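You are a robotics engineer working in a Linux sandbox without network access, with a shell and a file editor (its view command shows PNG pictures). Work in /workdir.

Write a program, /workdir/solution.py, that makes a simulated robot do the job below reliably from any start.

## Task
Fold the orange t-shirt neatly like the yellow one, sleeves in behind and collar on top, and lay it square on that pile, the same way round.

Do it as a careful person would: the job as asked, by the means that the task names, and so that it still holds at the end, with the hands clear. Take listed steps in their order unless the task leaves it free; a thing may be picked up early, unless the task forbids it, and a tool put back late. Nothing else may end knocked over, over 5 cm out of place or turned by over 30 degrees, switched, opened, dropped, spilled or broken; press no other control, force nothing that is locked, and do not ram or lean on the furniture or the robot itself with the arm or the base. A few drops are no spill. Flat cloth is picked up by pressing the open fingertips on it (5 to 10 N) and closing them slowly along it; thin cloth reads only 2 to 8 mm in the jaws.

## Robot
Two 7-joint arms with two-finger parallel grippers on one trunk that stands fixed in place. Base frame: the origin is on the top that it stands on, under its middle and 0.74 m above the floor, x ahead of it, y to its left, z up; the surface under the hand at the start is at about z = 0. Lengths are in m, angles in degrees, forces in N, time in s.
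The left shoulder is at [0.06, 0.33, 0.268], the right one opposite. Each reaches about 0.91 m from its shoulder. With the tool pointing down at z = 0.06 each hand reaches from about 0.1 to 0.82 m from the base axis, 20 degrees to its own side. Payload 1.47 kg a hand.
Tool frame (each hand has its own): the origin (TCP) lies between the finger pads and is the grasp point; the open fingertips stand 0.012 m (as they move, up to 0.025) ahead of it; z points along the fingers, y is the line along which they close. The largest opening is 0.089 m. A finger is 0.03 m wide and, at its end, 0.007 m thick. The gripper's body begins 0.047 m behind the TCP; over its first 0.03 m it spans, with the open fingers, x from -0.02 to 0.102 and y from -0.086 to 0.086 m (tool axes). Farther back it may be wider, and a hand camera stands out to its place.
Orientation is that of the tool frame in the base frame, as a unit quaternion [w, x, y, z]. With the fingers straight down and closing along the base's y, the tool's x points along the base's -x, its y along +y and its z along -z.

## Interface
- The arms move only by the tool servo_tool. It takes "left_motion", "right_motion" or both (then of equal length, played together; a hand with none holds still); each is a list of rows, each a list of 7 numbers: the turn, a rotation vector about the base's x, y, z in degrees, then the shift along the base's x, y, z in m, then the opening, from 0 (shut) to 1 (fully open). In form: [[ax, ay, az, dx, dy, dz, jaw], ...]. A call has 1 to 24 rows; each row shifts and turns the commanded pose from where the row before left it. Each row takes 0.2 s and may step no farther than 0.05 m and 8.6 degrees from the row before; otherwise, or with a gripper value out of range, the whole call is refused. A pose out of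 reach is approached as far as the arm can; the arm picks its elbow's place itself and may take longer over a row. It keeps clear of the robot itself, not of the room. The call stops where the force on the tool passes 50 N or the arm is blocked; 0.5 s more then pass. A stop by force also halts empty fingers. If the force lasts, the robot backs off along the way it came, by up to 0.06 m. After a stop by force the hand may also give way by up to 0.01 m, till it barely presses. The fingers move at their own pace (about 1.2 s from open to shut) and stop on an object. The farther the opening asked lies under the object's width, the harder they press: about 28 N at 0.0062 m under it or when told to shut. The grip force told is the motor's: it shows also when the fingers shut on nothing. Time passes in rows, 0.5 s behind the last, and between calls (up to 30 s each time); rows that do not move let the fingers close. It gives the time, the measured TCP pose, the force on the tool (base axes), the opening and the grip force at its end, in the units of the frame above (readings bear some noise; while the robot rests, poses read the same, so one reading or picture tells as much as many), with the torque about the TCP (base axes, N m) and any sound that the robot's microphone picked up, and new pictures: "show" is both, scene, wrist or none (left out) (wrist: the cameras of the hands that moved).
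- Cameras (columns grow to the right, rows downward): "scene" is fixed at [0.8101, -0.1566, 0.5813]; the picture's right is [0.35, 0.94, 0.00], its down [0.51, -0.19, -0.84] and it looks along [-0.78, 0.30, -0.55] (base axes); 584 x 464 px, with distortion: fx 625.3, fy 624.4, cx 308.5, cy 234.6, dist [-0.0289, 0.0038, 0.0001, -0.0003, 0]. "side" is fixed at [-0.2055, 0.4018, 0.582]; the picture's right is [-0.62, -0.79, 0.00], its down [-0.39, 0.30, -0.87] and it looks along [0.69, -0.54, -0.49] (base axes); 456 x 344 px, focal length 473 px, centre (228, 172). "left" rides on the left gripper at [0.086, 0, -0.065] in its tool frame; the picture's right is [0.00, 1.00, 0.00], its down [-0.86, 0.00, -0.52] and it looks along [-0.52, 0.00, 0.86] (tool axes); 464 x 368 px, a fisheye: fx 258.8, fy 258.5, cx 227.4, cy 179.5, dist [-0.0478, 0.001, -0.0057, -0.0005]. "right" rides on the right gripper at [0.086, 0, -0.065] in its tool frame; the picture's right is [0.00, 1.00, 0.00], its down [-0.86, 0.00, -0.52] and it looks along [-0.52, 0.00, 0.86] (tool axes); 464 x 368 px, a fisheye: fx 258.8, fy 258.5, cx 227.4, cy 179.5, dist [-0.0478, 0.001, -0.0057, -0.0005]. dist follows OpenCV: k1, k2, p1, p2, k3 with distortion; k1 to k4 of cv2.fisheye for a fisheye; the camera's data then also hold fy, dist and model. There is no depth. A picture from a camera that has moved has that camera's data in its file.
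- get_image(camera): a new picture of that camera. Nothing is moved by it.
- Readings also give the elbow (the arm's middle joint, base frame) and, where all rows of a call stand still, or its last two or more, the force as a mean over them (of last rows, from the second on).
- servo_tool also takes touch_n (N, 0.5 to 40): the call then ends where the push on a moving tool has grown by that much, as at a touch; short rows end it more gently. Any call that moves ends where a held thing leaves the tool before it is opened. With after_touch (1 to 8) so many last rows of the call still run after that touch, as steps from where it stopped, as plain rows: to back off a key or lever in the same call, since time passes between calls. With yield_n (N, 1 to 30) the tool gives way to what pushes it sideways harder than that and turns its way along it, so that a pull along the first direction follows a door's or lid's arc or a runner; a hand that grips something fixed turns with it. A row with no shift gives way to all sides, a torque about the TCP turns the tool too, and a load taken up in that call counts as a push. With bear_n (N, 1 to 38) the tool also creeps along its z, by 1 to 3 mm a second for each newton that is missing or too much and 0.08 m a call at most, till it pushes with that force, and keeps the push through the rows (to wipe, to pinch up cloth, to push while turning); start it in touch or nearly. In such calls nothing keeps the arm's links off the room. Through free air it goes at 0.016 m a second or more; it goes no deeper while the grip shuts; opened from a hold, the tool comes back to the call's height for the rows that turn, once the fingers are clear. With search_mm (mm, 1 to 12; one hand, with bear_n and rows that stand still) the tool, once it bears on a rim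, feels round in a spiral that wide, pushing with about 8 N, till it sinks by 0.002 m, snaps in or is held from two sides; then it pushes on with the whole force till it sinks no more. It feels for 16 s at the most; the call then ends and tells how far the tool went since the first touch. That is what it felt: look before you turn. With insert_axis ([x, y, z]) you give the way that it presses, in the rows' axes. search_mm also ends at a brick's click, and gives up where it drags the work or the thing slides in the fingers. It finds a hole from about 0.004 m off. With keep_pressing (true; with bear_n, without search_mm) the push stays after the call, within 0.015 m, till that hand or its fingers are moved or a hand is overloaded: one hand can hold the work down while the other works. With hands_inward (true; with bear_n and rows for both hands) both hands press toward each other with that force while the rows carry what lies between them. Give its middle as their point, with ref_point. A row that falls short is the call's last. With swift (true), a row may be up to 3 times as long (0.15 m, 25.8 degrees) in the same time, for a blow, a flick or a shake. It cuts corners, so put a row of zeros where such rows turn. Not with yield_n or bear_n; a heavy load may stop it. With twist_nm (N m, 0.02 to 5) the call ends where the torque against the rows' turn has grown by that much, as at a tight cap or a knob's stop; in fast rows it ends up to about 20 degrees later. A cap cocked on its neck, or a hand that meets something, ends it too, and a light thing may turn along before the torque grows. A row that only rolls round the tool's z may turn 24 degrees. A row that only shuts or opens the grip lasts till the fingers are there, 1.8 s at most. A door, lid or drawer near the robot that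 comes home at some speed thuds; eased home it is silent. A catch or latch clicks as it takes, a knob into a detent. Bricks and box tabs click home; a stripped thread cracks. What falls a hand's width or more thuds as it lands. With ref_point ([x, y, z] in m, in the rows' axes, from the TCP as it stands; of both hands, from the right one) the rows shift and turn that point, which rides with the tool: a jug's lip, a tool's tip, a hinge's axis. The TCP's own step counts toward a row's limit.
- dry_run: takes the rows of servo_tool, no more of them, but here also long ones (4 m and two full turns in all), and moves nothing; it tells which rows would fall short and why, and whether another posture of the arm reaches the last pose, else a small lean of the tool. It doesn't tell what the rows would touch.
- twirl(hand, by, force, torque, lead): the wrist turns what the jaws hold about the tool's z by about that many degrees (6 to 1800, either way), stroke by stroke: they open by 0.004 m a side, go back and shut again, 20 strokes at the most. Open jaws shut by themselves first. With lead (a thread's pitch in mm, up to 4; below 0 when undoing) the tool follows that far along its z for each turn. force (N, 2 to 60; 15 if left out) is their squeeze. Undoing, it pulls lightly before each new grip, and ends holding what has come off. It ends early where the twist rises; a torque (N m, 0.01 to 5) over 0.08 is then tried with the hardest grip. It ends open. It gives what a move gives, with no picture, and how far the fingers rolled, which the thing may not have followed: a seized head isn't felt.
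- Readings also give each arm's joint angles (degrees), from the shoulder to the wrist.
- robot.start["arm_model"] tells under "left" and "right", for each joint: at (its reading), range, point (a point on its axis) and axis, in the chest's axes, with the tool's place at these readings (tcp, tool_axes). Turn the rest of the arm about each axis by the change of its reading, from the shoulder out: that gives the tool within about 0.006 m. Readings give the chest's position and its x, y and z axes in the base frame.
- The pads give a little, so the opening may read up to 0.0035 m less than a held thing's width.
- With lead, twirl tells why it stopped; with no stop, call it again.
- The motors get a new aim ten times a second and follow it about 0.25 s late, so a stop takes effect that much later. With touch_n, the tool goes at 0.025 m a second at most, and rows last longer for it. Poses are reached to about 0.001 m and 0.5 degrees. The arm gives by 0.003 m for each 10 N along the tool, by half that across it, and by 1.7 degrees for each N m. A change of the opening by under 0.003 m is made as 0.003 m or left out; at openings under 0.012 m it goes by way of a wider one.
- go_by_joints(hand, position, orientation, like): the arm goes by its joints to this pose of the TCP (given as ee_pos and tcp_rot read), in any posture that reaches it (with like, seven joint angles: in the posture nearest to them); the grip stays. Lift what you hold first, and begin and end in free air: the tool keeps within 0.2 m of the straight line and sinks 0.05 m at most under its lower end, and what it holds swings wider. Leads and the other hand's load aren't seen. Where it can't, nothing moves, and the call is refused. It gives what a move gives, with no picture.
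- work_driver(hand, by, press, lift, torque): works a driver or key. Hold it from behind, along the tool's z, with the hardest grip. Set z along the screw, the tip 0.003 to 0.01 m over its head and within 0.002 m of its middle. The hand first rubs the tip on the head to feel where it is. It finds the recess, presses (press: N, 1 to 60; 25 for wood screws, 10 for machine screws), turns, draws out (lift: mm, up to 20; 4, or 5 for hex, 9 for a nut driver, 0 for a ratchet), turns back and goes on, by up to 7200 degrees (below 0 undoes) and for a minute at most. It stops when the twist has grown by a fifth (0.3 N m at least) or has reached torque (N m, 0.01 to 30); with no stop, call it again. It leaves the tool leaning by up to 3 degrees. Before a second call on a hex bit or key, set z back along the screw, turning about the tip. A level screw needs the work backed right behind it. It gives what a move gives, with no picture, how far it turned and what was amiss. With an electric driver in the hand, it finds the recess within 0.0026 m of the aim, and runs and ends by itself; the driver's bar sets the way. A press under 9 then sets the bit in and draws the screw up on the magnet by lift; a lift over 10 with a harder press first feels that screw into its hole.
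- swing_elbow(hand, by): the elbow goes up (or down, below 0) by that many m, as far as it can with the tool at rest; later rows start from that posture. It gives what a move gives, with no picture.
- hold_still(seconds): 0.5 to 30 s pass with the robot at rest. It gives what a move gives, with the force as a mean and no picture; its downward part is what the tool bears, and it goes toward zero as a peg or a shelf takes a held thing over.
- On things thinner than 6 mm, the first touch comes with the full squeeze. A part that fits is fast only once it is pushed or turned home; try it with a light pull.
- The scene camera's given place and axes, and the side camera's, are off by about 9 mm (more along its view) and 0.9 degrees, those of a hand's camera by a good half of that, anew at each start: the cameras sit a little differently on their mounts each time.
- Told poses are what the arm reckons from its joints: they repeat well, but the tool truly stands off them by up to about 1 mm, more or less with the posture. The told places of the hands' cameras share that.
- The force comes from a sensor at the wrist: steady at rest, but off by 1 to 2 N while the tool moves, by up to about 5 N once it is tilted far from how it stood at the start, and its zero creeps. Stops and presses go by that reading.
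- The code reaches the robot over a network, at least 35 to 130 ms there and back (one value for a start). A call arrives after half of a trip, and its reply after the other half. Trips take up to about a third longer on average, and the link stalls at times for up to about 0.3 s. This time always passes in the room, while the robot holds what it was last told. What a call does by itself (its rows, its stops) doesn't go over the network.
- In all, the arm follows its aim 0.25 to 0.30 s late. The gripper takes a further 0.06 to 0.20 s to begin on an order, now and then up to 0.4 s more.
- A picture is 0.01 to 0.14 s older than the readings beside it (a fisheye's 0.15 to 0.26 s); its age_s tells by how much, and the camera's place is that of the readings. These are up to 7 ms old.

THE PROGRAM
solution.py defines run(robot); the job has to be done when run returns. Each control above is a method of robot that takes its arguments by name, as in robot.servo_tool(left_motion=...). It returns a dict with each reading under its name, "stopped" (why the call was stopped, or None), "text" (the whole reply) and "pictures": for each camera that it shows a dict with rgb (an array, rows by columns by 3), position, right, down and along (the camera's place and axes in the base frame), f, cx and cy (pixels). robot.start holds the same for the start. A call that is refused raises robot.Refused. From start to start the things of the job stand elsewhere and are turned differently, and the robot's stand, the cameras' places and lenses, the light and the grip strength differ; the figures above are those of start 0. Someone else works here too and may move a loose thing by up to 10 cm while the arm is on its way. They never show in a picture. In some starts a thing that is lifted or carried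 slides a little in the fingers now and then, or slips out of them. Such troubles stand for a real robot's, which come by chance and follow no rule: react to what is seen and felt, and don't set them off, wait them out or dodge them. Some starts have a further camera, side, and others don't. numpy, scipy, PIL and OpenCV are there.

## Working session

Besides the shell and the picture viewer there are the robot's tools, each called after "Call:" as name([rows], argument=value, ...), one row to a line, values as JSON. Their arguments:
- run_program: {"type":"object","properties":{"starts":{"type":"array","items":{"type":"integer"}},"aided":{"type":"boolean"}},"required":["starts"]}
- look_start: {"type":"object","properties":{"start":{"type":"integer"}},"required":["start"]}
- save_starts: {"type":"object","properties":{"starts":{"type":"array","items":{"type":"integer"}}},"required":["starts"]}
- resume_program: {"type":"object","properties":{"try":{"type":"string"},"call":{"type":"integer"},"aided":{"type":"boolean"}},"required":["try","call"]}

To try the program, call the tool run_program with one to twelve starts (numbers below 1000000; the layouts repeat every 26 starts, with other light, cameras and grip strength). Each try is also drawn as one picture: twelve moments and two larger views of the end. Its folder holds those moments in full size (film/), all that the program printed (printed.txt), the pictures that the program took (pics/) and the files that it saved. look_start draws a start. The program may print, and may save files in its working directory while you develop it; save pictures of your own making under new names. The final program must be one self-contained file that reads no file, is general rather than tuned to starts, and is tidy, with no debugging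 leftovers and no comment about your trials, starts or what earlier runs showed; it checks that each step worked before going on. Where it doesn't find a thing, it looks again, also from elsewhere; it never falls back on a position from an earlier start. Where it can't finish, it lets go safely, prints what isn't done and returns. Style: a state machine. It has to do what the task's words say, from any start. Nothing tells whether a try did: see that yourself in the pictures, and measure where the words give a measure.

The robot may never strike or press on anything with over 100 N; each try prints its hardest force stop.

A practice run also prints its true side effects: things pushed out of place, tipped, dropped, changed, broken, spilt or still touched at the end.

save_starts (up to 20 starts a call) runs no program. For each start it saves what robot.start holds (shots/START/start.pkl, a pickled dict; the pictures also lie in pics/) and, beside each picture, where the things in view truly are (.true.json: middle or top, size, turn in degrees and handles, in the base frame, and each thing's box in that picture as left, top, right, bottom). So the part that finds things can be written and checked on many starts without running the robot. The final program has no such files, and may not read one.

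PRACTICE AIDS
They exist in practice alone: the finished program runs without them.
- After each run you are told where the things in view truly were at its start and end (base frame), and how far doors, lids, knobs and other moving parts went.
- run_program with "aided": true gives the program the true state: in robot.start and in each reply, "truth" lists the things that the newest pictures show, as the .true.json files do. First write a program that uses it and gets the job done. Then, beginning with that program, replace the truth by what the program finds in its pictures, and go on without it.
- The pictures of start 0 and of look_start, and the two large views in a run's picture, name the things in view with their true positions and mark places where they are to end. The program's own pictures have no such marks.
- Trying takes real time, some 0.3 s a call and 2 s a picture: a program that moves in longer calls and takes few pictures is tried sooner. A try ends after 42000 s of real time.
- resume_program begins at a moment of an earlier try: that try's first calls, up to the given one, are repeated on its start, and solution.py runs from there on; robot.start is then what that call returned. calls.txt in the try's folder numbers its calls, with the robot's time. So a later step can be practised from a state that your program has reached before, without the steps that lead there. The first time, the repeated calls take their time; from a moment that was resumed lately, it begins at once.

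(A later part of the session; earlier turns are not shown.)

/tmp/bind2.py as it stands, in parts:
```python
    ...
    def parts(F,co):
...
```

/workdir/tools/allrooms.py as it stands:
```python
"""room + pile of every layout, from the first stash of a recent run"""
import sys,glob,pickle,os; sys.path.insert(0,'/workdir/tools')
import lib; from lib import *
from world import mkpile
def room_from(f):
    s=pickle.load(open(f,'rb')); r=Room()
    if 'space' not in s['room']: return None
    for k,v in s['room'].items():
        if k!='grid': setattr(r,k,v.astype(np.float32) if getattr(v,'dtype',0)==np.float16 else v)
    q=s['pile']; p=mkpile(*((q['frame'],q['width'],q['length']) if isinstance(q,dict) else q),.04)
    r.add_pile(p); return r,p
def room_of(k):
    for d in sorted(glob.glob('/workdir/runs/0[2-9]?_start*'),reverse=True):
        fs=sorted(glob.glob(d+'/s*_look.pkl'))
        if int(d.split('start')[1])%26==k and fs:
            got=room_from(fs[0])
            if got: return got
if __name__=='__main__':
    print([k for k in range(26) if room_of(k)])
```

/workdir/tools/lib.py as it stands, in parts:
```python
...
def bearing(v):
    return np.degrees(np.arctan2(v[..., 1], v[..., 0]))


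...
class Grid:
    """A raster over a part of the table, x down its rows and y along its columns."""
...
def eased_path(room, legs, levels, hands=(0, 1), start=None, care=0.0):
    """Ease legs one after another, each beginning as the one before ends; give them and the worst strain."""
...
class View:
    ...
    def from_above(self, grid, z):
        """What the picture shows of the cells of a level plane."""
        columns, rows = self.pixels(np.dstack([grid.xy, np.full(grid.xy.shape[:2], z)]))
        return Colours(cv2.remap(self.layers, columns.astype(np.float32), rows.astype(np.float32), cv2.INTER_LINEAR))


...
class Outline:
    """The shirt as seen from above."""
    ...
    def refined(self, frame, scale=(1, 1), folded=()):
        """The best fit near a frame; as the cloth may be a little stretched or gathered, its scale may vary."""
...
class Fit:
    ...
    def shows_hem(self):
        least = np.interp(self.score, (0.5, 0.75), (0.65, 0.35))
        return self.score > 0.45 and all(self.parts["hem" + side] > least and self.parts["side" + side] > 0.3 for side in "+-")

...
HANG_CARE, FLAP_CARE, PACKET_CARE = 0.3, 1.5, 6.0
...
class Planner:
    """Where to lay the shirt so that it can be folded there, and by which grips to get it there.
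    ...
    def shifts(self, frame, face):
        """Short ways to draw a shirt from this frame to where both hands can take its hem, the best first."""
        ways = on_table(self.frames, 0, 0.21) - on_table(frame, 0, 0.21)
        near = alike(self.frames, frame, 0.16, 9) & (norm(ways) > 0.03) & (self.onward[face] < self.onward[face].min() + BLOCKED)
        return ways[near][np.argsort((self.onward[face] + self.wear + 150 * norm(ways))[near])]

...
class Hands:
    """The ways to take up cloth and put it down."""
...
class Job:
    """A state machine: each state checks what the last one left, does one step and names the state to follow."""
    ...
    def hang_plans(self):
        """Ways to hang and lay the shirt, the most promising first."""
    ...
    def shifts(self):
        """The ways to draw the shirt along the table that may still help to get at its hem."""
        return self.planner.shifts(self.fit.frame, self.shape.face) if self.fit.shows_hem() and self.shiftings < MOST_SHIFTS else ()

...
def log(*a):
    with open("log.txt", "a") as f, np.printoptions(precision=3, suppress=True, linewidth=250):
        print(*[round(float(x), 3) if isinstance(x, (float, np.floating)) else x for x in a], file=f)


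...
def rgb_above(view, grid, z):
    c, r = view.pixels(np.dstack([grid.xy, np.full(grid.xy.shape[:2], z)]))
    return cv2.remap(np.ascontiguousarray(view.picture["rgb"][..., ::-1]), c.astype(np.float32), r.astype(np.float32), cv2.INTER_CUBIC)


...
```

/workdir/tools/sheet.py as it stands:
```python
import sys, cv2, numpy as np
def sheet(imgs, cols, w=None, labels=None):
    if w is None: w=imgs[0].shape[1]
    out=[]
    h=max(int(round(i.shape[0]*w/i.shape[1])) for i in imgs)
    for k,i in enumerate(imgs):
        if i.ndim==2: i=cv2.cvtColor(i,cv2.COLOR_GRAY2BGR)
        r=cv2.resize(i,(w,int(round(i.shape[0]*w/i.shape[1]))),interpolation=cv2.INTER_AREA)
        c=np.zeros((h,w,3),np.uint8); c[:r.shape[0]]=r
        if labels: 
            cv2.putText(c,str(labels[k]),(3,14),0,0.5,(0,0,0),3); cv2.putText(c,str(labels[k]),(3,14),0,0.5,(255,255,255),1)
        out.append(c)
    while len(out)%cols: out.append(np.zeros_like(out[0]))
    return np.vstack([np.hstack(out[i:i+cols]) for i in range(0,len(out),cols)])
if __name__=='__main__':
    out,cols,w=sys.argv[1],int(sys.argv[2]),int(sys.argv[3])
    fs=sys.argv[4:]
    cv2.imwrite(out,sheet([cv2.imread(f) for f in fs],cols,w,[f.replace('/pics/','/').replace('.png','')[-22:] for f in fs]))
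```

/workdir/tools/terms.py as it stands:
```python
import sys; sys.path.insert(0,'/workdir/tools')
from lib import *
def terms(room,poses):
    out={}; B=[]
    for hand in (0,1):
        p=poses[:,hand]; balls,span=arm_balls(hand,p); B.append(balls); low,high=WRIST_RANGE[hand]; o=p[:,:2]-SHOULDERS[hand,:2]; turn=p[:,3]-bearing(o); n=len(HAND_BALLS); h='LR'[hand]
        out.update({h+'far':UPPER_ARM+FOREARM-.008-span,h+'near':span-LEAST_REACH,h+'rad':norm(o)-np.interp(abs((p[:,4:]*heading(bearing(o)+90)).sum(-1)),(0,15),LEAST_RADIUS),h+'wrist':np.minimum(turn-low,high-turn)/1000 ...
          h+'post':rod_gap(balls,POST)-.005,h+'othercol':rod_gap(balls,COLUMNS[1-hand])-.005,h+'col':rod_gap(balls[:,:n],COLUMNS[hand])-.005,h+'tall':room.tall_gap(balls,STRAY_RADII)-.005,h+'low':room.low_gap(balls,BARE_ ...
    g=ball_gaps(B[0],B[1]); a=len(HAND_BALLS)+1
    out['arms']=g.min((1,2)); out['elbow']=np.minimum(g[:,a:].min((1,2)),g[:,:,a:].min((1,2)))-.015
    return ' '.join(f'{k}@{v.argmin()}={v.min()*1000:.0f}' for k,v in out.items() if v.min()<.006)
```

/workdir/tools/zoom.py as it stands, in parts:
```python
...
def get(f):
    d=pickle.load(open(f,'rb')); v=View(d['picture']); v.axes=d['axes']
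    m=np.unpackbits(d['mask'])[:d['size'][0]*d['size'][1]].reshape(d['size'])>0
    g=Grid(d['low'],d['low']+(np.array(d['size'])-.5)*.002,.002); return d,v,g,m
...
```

View /workdir/view/a.png

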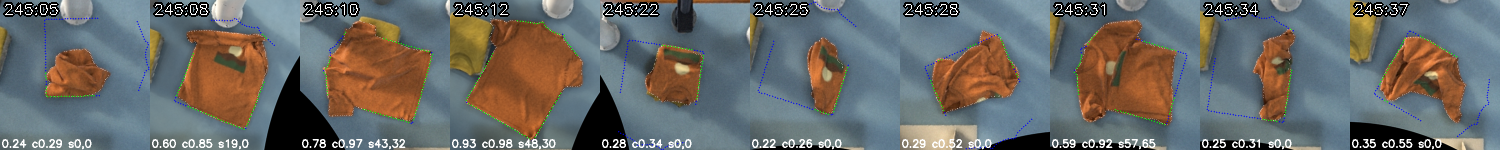

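```bash
cd /workdir && cat > tools/story.py <<'E'
"""story.py RUN start [first last] : all looks of a try with the picks drawn"""
import sys,glob,re; sys.path.insert(0,'/workdir/tools')
from zoom import *
run,s=sys.argv[1:3]; d=f'/workdir/runs/{run}_start{s}'; ims=[];L=[]; cur=None; items=[]
for l in open(d+'/log.txt'):
    m=re.match(r'  pic (\d+) look',l)
    if m: items.append([int(m[1]),'',None])
    m=re.match(r'hang ([a-z]+) pick \[([^]]*)\]',l)
    if m and m[1]!='packet': items[-1][1:]=[m[1],np.array(m[2].split(),float).reshape(2,2)]
    if l.startswith('SETBACK') and items: items[-1][1]+='!'
a,b=(int(x) for x in sys.argv[3:5]) if len(sys.argv)>4 else (0,99)
w=int(sys.argv[5]) if len(sys.argv)>5 else 222
for n,g,pk in items[a:b]:
    D,v,G,m=get(d+'/s%02d_look.pkl'%n); c=G.xy[m].mean(0); h=.28; gr=Grid(c-h,c+h,2*h/w); im=rgb_above(v,gr,D['z'])[:w,:w]
    im=np.clip((im/np.percentile(im[...,2],90))**1.3*220,0,255).astype(np.uint8)
    for p in ([] if pk is None else pk): cv2.circle(im,tuple(int(x) for x in ((p-gr.low)/gr.cell)[::-1]),4,(255,0,255),2)
    ims.append(im);L.append(f'{n} {g}')
cv2.imwrite('/workdir/view/a.png',sheet(ims,1560//w,w,L))
E
python tools/story.py 031 245 4 40; cat src/5_shirt.py
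```

```text
# ------------------------------------------------------------------------ the shape of the shirt

# The flat shirt, across and along from the middle of its hem. Only the half to the left is listed.
BODY_HALF, BODY_LENGTH = 0.156, 0.42
EDGES = {"hem": [(0, 0), (BODY_HALF, 0)],
         "side": [(BODY_HALF, 0), (BODY_HALF, 0.22)],
         "shoulder": [(0.143, 0.372), (0.062, 0.403)],
         "neck": [(0.062, 0.403), (0.05, BODY_LENGTH), (0.03, 0.409), (0, 0.405)]}
BODY = [(BODY_HALF, 0), (BODY_HALF, 0.366), (0.062, 0.403), (0.05, BODY_LENGTH), (0.03, 0.409)]
SLEEVE = [(BODY_HALF, 0.2), (0.255, 0.2), (0.255, 0.33), (BODY_HALF, 0.38)]  # wherever it may droop to


def outline():
    """Points along the edges that a flat shirt shows, with their outward normals and names."""
    points, normals, names = [], [], []
    for (name, corners), side in itertools.product(EDGES.items(), (1, -1)):
        for a, b in zip(np.array(corners), np.array(corners[1:])):
            count = int(round(norm(b - a) / 0.011))
            points += [(a + (b - a) * (k + 0.5) / count) * [side, 1] for k in range(count)]
            normals += [unit(b - a)[::-1] * [side, -1]] * count
            names += [name + "+-"[side < 0]] * count
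    return np.array(points), np.array(normals), np.array(names)


class Pattern:
    grid = Grid((-0.4, -0.2), (0.4, 0.6), 0.004)
    points, normals, names = outline()

    def __init__(self):
        self.body = self.grid.distance(self.filled([BODY + [(-a, b) for a, b in BODY[::-1]]]))
        self.sleeves = self.grid.distance(self.filled([SLEEVE, [(-a, b) for a, b in SLEEVE]]))
        self.whole = np.minimum(self.body, self.sleeves)
        self.area = (self.body < 0).sum() * self.grid.cell ** 2

    def filled(self, polygons):
        image = np.zeros(self.grid.xy.shape[:2], np.uint8)
        for corners in polygons:
            cells = np.round((np.array(corners) - self.grid.low) / self.grid.cell)
            cv2.fillPoly(image, [cells[:, ::-1].astype(np.int32)], 1)
        return image > 0


PATTERN = Pattern()


class Outline:
    """The shirt as seen from above."""

    def __init__(self, grid, mask, colours):
        self.grid, self.mask = grid, mask
        self.cells = grid.xy[mask]
        self.middle = self.cells.mean(0)
        self.area = len(self.cells) * grid.cell ** 2
        self.print_cells = grid.xy[mask & grid.opened(colours.green, 0.003)]
        self.yellow_cells = grid.xy[~mask & grid.opened(colours.yellow, 0.005)]
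        self.shows_print = len(self.print_cells) * grid.cell ** 2 > 4e-4
        self.face = -1 if self.shows_print else 1
        self.depth = grid.distance(mask)
        self.slope = unit(np.stack(np.gradient(cv2.GaussianBlur(self.depth, (0, 0), 0.004 / grid.cell)), -1))
        self.rim = self.cells[self.depth[mask] > -grid.cell]

    def matches(self, frames, slack, scale=(1, 1)):
        """For each frame and each point of the pattern's edges, how well the outline follows it."""
        frames = np.atleast_2d(frames)[:, None]
        xy = on_table(frames, *(PATTERN.points * scale).T)
        normals = on_table(frames * [0, 0, 1], *PATTERN.normals.T)
        facing = sum(self.grid.read(self.slope[..., k], xy) * normals[..., k] for k in (0, 1))
        return np.exp(-(self.grid.read(self.depth, xy) / slack) ** 2) * np.clip(facing, 0, 1) ** 4

    def score(self, frames, slack, scale=(1, 1), folded=()):
        """How well the pattern's edges show, but for its folded sides, less the share of cloth that lies off it."""
        cells = self.cells[::len(self.cells) // 211 + 1]
        places = np.stack(in_frame(np.atleast_2d(frames)[:, None], cells), -1) / scale
        outside = np.clip(PATTERN.grid.read(PATTERN.whole, places) / 0.015, 0, 1).mean(-1)
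        showing = (np.outer(folded, PATTERN.points[:, 0]) < 0.07).all(0)
        return self.matches(frames, slack, scale)[:, showing].mean(-1) - 1.5 * outside

    def refined(self, frame, scale=(1, 1), folded=()):
        """The best fit near a frame; as the cloth may be a little stretched or gathered, its scale may vary."""
        def varied(step):
            return frame + step[:3] * (0.01, 0.01, 3.0), np.clip(scale + 0.02 * step[3:], (0.94, 0.92), (1.04, 1.06))

        def misfit(step):
            moved, scaled = varied(step)
            return (0.05 if folded else 0.002) * (step[3:] ** 2).sum() - self.score(moved, 0.012, scaled, folded)[0]

        found = optimize.minimize(misfit, np.zeros(5), method="Nelder-Mead",
                                  options={"initial_simplex": np.r_[np.zeros((1, 5)), np.eye(5)], "xatol": 0.05})
        return Fit(self, *varied(found.x), -found.fun)

    def fit(self, expected=None):
        """The pattern as it best covers the outline; a fit in about the expected direction is favoured."""
        def favour(direction):
            return 0.2 * (expected is not None and abs(wrap(direction - expected)) < 45)

        shifts = np.mgrid[-0.06:0.061:0.015, -0.06:0.061:0.015].reshape(2, -1).T
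        rough = []
        for direction in range(0, 360, 6):
            frames = np.c_[self.middle + shifts - 0.215 * heading(direction), np.full(len(shifts), direction)]
            scores = self.score(frames, 0.018) + favour(direction)
            rough.append((scores.max(), *frames[np.argmax(scores)]))
        rough = np.array(rough)
        peaks = rough[(rough[:, 0] >= np.roll(rough[:, 0], 1)) & (rough[:, 0] >= np.roll(rough[:, 0], -1))]
        fits = [self.refined(peak[1:]) for peak in peaks[np.argsort(-peaks[:, 0])[:3]]]
        return max(fits, key=lambda fit: fit.score + favour(fit.frame[2]))

    def tip(self, direction, cells=None):
        """The farthest point of the outline in a direction."""
        cells = self.rim if cells is None else cells
        far = cells @ unit(np.asarray(direction))
        return cells[far > far.max() - 0.003].mean(0)

    def inside(self, xy, depth, within=0.03):
        """The nearest place to xy that lies so deep in the cloth."""
        for wanted in (depth, 0.6 * depth, 0):
            cells = self.cells[self.depth[self.mask] <= -wanted]
            if len(cells) and (norm(cells - xy).min() < within + wanted or not wanted):
                return cells[np.argmin(norm(cells - xy))]

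    def reach(self, frame, side, low, high):
        """How far the cloth reaches out to this side of the frame, between two places along it."""
        across, along = in_frame(frame, self.rim)
        return (side * across)[(along > low) & (along < high)].max(initial=0) + self.grid.cell / 2

    def begins(self, frame, place):
        """How far along the frame the cloth begins, at this place across it."""
        across, along = in_frame(frame, self.rim)
        near = (abs(across - place) < 0.006) & (along < 0.03)
        return np.median(along[near]) - self.grid.cell / 2 if near.any() else 0.0

    def notches(self):
        """The cells that lie in the hollows of the outline."""
        hull = np.zeros(self.mask.shape, np.uint8)
        cv2.fillConvexPoly(hull, cv2.convexHull(np.argwhere(self.mask)[:, ::-1].astype(np.int32)), 1)
        return self.grid.xy[(hull > 0) & (self.depth > 0.002)]

    def edges(self):
        """Straight stretches of the outline that begin at a corner: their two ends, and how unlike the hem each is."""
        contour = max(cv2.findContours(self.mask.astype(np.uint8), cv2.RETR_EXTERNAL, cv2.CHAIN_APPROX_NONE)[0], key=len)
        ring = ndimage.gaussian_filter1d(self.grid.xy[contour[:, 0, 1], contour[:, 0, 0]], 1.5, axis=0, mode="wrap")
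        run = np.r_[0, np.cumsum(norm(np.diff(ring, axis=0)))]
        ring = np.stack([np.interp(np.arange(0, run[-1], 0.004), run, part) for part in ring.T], -1)
        bend = wrap(bearing(np.roll(ring, -10, 0) - ring) - bearing(ring - np.roll(ring, 10, 0)))
        bend *= np.sign(bend.sum())
        is_corner = (bend > 35) & (bend == ndimage.maximum_filter1d(bend, 15, mode="wrap"))
        for first, way in itertools.product(np.flatnonzero(is_corner), (1, -1)):
            onward = (first + way * np.arange(90)) % len(ring)
            stretch, found = ring[onward] - ring[first], []
            for last in np.flatnonzero(norm(stretch) > 0.17):
                crooked = abs(in_frame([0, 0, bearing(stretch[last])], stretch[:last])[0]).max()
                askew = abs(bend[first] - 90) + (abs(bend[onward[last]] - 90) if is_corner[onward[last]] else 90)
                found.append((220 * crooked + 0.06 * askew + 70 * abs(norm(stretch[last]) - 2 * BODY_HALF), onward[last]))
            if found:
                yield ring[first], ring[min(found)[1]], min(found)[0]

    def corners(self):
        """The tips that stand out from the outline."""
        hull = cv2.approxPolyDP(cv2.convexHull(self.rim.astype(np.float32)), 0.012, True)
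        return hull[:, 0].astype(float)


class Fit:
    """The pattern laid over an outline, and how well its parts agree."""

    def __init__(self, shape, frame, scale, score):
        self.frame, self.scale, self.score = frame, scale, score
        matches = shape.matches(frame, 0.012, scale)[0]
        self.parts = {name: matches[PATTERN.names == name].mean() for name in set(PATTERN.names)}
        places = np.stack(in_frame(frame, shape.cells), -1) / scale
        body = PATTERN.grid.read(PATTERN.body, places)
        self.cover = (body < 0).sum() * shape.grid.cell ** 2 / (PATTERN.area * np.prod(scale))
        sleeve = (body > 0.006) & (PATTERN.grid.read(PATTERN.sleeves, places) < 0)
        self.sleeves = [(sleeve & (side * places[:, 0] > 0)).sum() * shape.grid.cell ** 2 for side in (1, -1)]

    def is_flat(self, tries):
        """Whether the shirt is spread well enough; the more tries it has taken, the less is asked."""
        return (self.score > max(0.83 - 0.02 * tries, 0.74) and self.cover > 0.95
                and self.scale[1] > max(0.99 - 0.012 * tries, 0.96) and (tries > 1 or min(self.sleeves) > 4e-4))

    def shows_hem(self):
        least = np.interp(self.score, (0.5, 0.75), (0.65, 0.35))
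        return self.score > 0.45 and all(self.parts["hem" + side] > least and self.parts["side" + side] > 0.3 for side in "+-")

    def shows_shoulders(self):
        return self.score > 0.6 and self.cover > 0.85 and min(self.parts["shoulder" + side] for side in "+-") > 0.4


class Box:
    """The rectangle that a folded shape fills. Its frame lies in the middle of the near end."""

    def __init__(self, shape, direction, spread=15):
        rim = shape.rim - shape.middle
        normals = np.stack([shape.grid.read(shape.slope[..., k], shape.rim) for k in (0, 1)], -1)

        def sides(angle):
            ways = heading(angle + np.array([0, 90, 180, 270]))
            reach, facing = rim @ ways.T, normals @ ways.T > 0.8
            edges = np.array([np.median(r[f]) if f.any() else r.max() for r, f in zip(reach.T, facing.T)])
            return edges + shape.grid.cell / 2, reach - edges

        angle = min(direction + np.arange(-spread, spread + 0.1, 0.5), key=lambda a: abs(sides(a)[1].max(1)).mean())
        (far, left, near, right), beyond = sides(angle)
        self.frame = np.r_[on_table([*shape.middle, angle], (left - right) / 2, -near), angle]
        self.width, self.length = left + right, far + near
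        self.middle = on_table(self.frame, 0, self.length / 2)
        self.proud = beyond.max(0)  # how far anything stands out at the far end, left, near end and right
        self.fill = shape.area / (self.width * self.length)

    def bounds(self):
        """Frame, width and length of the rectangle that takes in all that stands out."""
        far, left, near, right = self.proud
        return (np.r_[on_table(self.frame, (left - right) / 2, -near), self.frame[2]],
                self.width + left + right, self.length + far + near)
```

View /workdir/view/a.png

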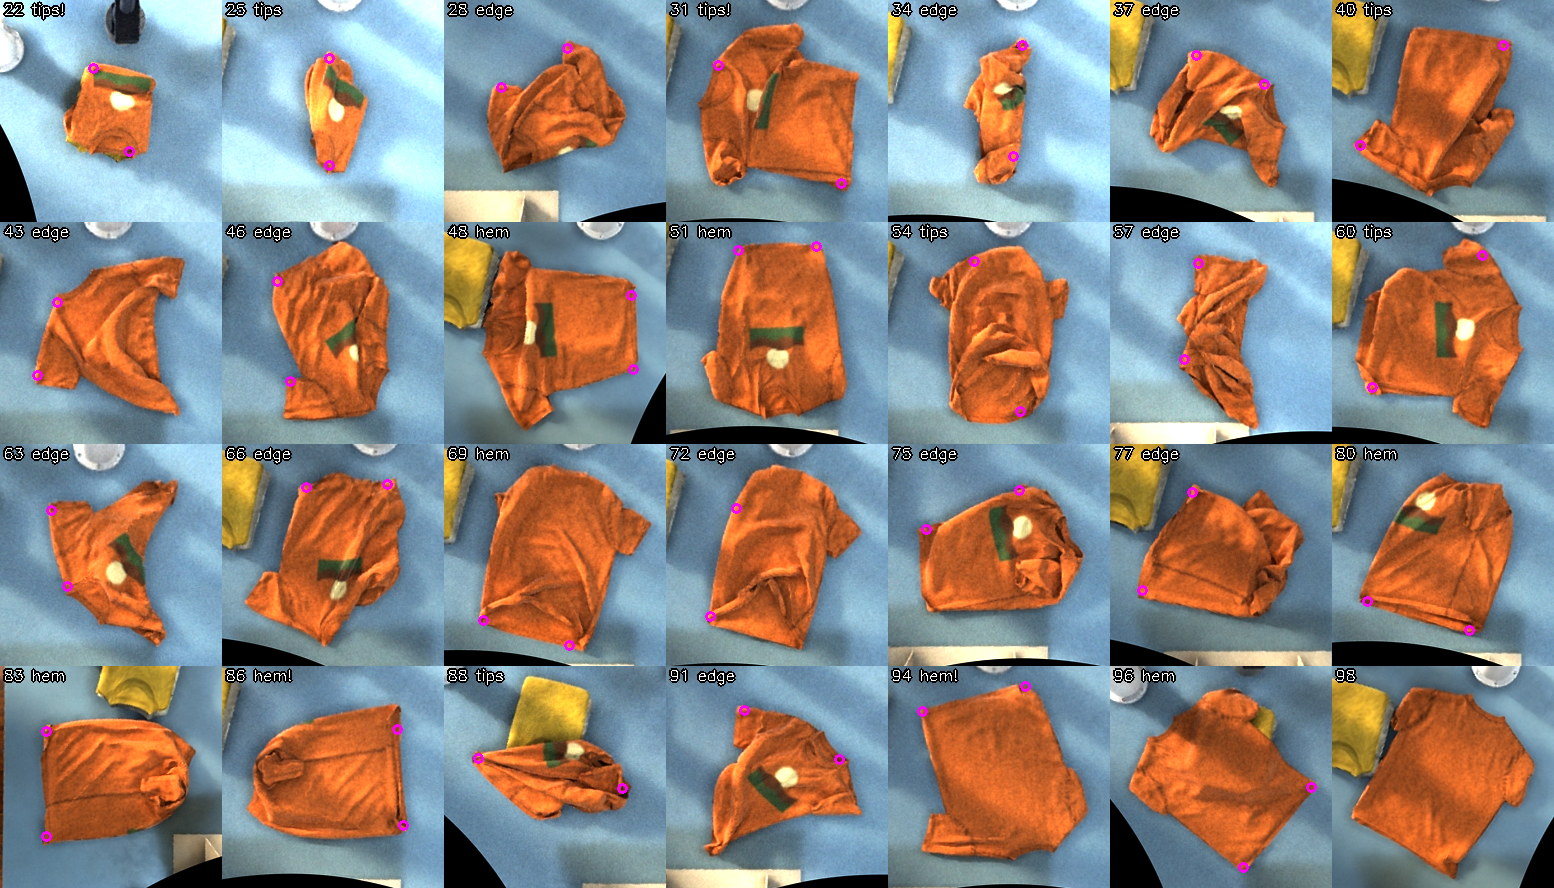

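```bash
cd /workdir && cat > tools/decide.py <<'E'
"""decide.py RUN start n... : replay the choice of a grip"""
import sys,glob,re,time; sys.path.insert(0,'/workdir/tools')
from zoom import *
from allrooms import room_from
from types import SimpleNamespace as NS
np.set_printoptions(precision=2,suppress=True,linewidth=200)
def job_at(d,n,P=None):
    r,p=room_from(sorted(glob.glob(d+'/s*_look.pkl'),key=lambda f:int(f.split('/s')[-1].split('_')[0]))[0])
    D,v,G,m=get(d+'/s%02d_look.pkl'%n); sh=Outline(G,m,v.from_above(G,D['z']))
    j=Job.__new__(Job); j.eyes=NS(room=r); j.pile=p; j.planner=P or Planner(r,p); j.hands=Hands(None,j.eyes); j.shape=sh; j.fit=sh.refined(*D['fit'])
    j.history=['edge']; j.snags=j.shiftings=0; j.random=np.random.default_rng(0); j.gripped=np.array([.5,.3,0])
    last=None
    for l in open(d+'/log.txt'):
        if l.startswith('  pic %d look'%n): break
        q=re.match(r'hang [hets]\w+ pick .*start \[([^]]*)\] end \[([^]]*)\]',l)
        if q: a,b=(np.array(x.split(),float) for x in q.groups()); j.gripped=np.r_[b[:2],bearing((b-a)[:2])]
    return j
if __name__=='__main__':
  d=f'/workdir/runs/{sys.argv[1]}_start{sys.argv[2]}'; P=None
  for n in sys.argv[3:]:
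    j=job_at(d,int(n),P); P=j.planner; f=j.fit
    print(n,f.frame,round(f.score,2),{k:round(float(v),1) for k,v in sorted(f.parts.items())},'hem',f.shows_hem(),'shifts',len(j.shifts()))
    seen=set()
    for pl in itertools.islice(j.hang_plans(),60):
        if pl[-2] not in seen: seen.add(pl[-2]); print('   ',pl[-2],round(pl[0]),pl[1][0][-1,:,:2].ravel(),pl[4],round(eased_path(j.eyes.room,pl[1],pl[2],care=HANG_CARE)[1]))
E
python tools/decide.py 031 245 31 40 51 60; grep -A9 -E "pic (31|40|60|51) look" runs/031_start245/log.txt | grep -E "choose|dry" | cut -c1-200
```

```text
31 [  0.43   0.51 253.46] 0.61 {np.str_('hem+'): 0.5, np.str_('hem-'): 0.0, np.str_('neck+'): 0.8, np.str_('neck-'): 0.4, np.str_('shoulder+'): 1.0, np.str_('shoulder-'): 0.8, np.str_('side+'): 0.9, np.str_('side-'): 0.6} hem False shifts 0
    edge 65 [0.28 0.49 0.17 0.31] (1, 1) 126
    shoulders 72 [0.2  0.21 0.45 0.13] (0, 1) 5
    tips 110 [0.55 0.47 0.26 0.16] (1, 1) 4
40 [  0.2    0.27 351.3 ] 0.56 {np.str_('hem+'): 0.7, np.str_('hem-'): 0.9, np.str_('neck+'): 0.0, np.str_('neck-'): 0.3, np.str_('shoulder+'): 0.0, np.str_('shoulder-'): 1.0, np.str_('side+'): 0.2, np.str_('side-'): 0.9} hem False shifts 0
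    edge 51 [0.22 0.36 0.19 0.16] (0, 1) 232
51 [0.19 0.31 2.86] 0.64 {np.str_('hem+'): 0.7, np.str_('hem-'): 0.5, np.str_('neck+'): 0.7, np.str_('neck-'): 0.8, np.str_('shoulder+'): 1.0, np.str_('shoulder-'): 1.0, np.str_('side+'): 0.6, np.str_('side-'): 0.4} hem True shifts 38
    hem 37 [0.2  0.42 0.21 0.22] (0, 1) 119
60 [ 0.37  0.06 90.78] 0.66 {np.str_('hem+'): 0.4, np.str_('hem-'): 0.5, np.str_('neck+'): 0.7, np.str_('neck-'): 0.9, np.str_('shoulder+'): 0.9, np.str_('shoulder-'): 0.9, np.str_('side+'): 0.5, np.str_('side-'): 0.9} hem False shifts 0
    edge 66 [0.29 0.43 0.15 0.33] (1, 1) 165
    tips 115 [0.17 0.36 0.51 0.08] (0, 1) 5
choose [[65, 126], [65, 127], [70, 131], [70, 131], [76, 4], [76, 4], [78, 4], [78, 4]]
choose [[108, 4], [110, 5], [112, 109]]
choose [[51, 119], [52, 121], [53, 123], [53, 122], [54, 277], [54, 255], [55, 117], [55, 120]]
choose [[56, 117], [57, 116], [59, 6], [59, 6], [66, 2]]
choose [[71, 165], [72, 165], [72, 165], [72, 165], [86, 165], [86, 165], [87, 165], [87, 165]]
choose [[92, 7], [92, 172], [95, 172], [94, 135], [99, 151]]
choose [[99, 172], [102, 172], [101, 6], [124, 5]]
```

```bash
cd /workdir && cat > /tmp/d2.py <<'E'
import sys; sys.path.insert(0,'/workdir/tools')
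from decide import *
from terms import terms
d=f'/workdir/runs/{sys.argv[1]}_start{sys.argv[2]}'; P=None
for n in sys.argv[3:]:
    j=job_at(d,int(n),P); P=j.planner; r=j.eyes.room
    for pl in itertools.islice(j.hang_plans(),0,8,2):
        t=time.time(); path,w=eased_path(r,pl[1],pl[2],care=HANG_CARE)
        print(n,pl[-2],round(pl[0]),pl[1][0][-1,:,:2].ravel(),pl[4],round(w),'leg',len(path)-1,terms(r,path[-1]),'%.1fs'%(time.time()-t))
E
python /tmp/d2.py 031 245 31 40 51 60; grep -n "eased(" src/*.py; cat runs/031*/log.txt | grep ^choose | python -c "
import sys
import numpy as np
a=[x for l in sys.stdin for x in eval(l[7:])]; a=np.array(a); print(len(a),(a[:,1]<100).mean(),np.histogram(a[:,1],[0,10,20,50,100,110,120,140,200,1000])[0])"
```

```text
31 edge 65 [0.28 0.49 0.17 0.31] (1, 1) 126 leg 1 Rothercol@3=-11 0.2s
31 edge 66 [0.28 0.49 0.17 0.31] (1, 1) 119 leg 1 Rothercol@3=-7 0.2s
31 shoulders 72 [0.2  0.21 0.45 0.13] (0, 1) 5 leg 2  0.3s
31 edge 77 [0.28 0.49 0.17 0.31] (0, 1) 4 leg 2  0.3s
40 edge 51 [0.22 0.36 0.19 0.16] (0, 1) 232 leg 2 Ltall@20=-2 arms@0=-1 elbow@0=-16 0.3s
40 edge 52 [0.22 0.36 0.19 0.16] (0, 1) 237 leg 2 Lpost@1=-13 elbow@1=-2 0.3s
40 edge 53 [0.22 0.36 0.19 0.16] (0, 0) 126 leg 2 Ltall@20=-3 arms@0=2 elbow@0=-13 0.3s
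40 edge 53 [0.22 0.36 0.19 0.16] (0, 2) 271 leg 2 Ltall@20=-2 arms@0=-13 elbow@0=-28 0.3s
51 hem 37 [0.2  0.42 0.21 0.22] (0, 1) 119 leg 2 Ltall@20=-3 elbow@0=-7 0.3s
51 hem 39 [0.2  0.42 0.21 0.22] (0, 1) 8 leg 2  0.3s
51 hem 39 [0.2  0.42 0.21 0.22] (1, 1) 230 leg 2 Lpost@1=-7 elbow@1=-4 0.3s
51 hem 40 [0.2  0.42 0.21 0.22] (0, 2) 277 leg 2 Ltall@20=-2 arms@0=-14 elbow@0=-29 0.3s
60 edge 66 [0.29 0.43 0.15 0.33] (1, 1) 165 leg 0 Rpost@2=-14 Rothercol@2=-33 0.1s
60 edge 67 [0.29 0.43 0.15 0.33] (1, 1) 165 leg 0 Rpost@2=-14 Rothercol@2=-33 0.1s
60 edge 78 [0.29 0.43 0.15 0.33] (1, 1) 165 leg 0 Rpost@2=-14 Rothercol@2=-33 0.1s
60 edge 79 [0.29 0.43 0.15 0.33] (1, 1) 165 leg 0 Rpost@2=-14 Rothercol@2=-33 0.1s
src/2_model.py:222:def eased(room, legs, count, hands=(0, 1), level=0.0, fixed=0, care=0.0, rounds=14, samples=160):
src/2_model.py:260:        (leg,), (most,) = eased(room, leg[None], *((2, hands, level, 0) if start is None else (3, hands, level, 1)), care)
836 0.569377990430622 [430  46   0   0  33  70 100  71  86]
```

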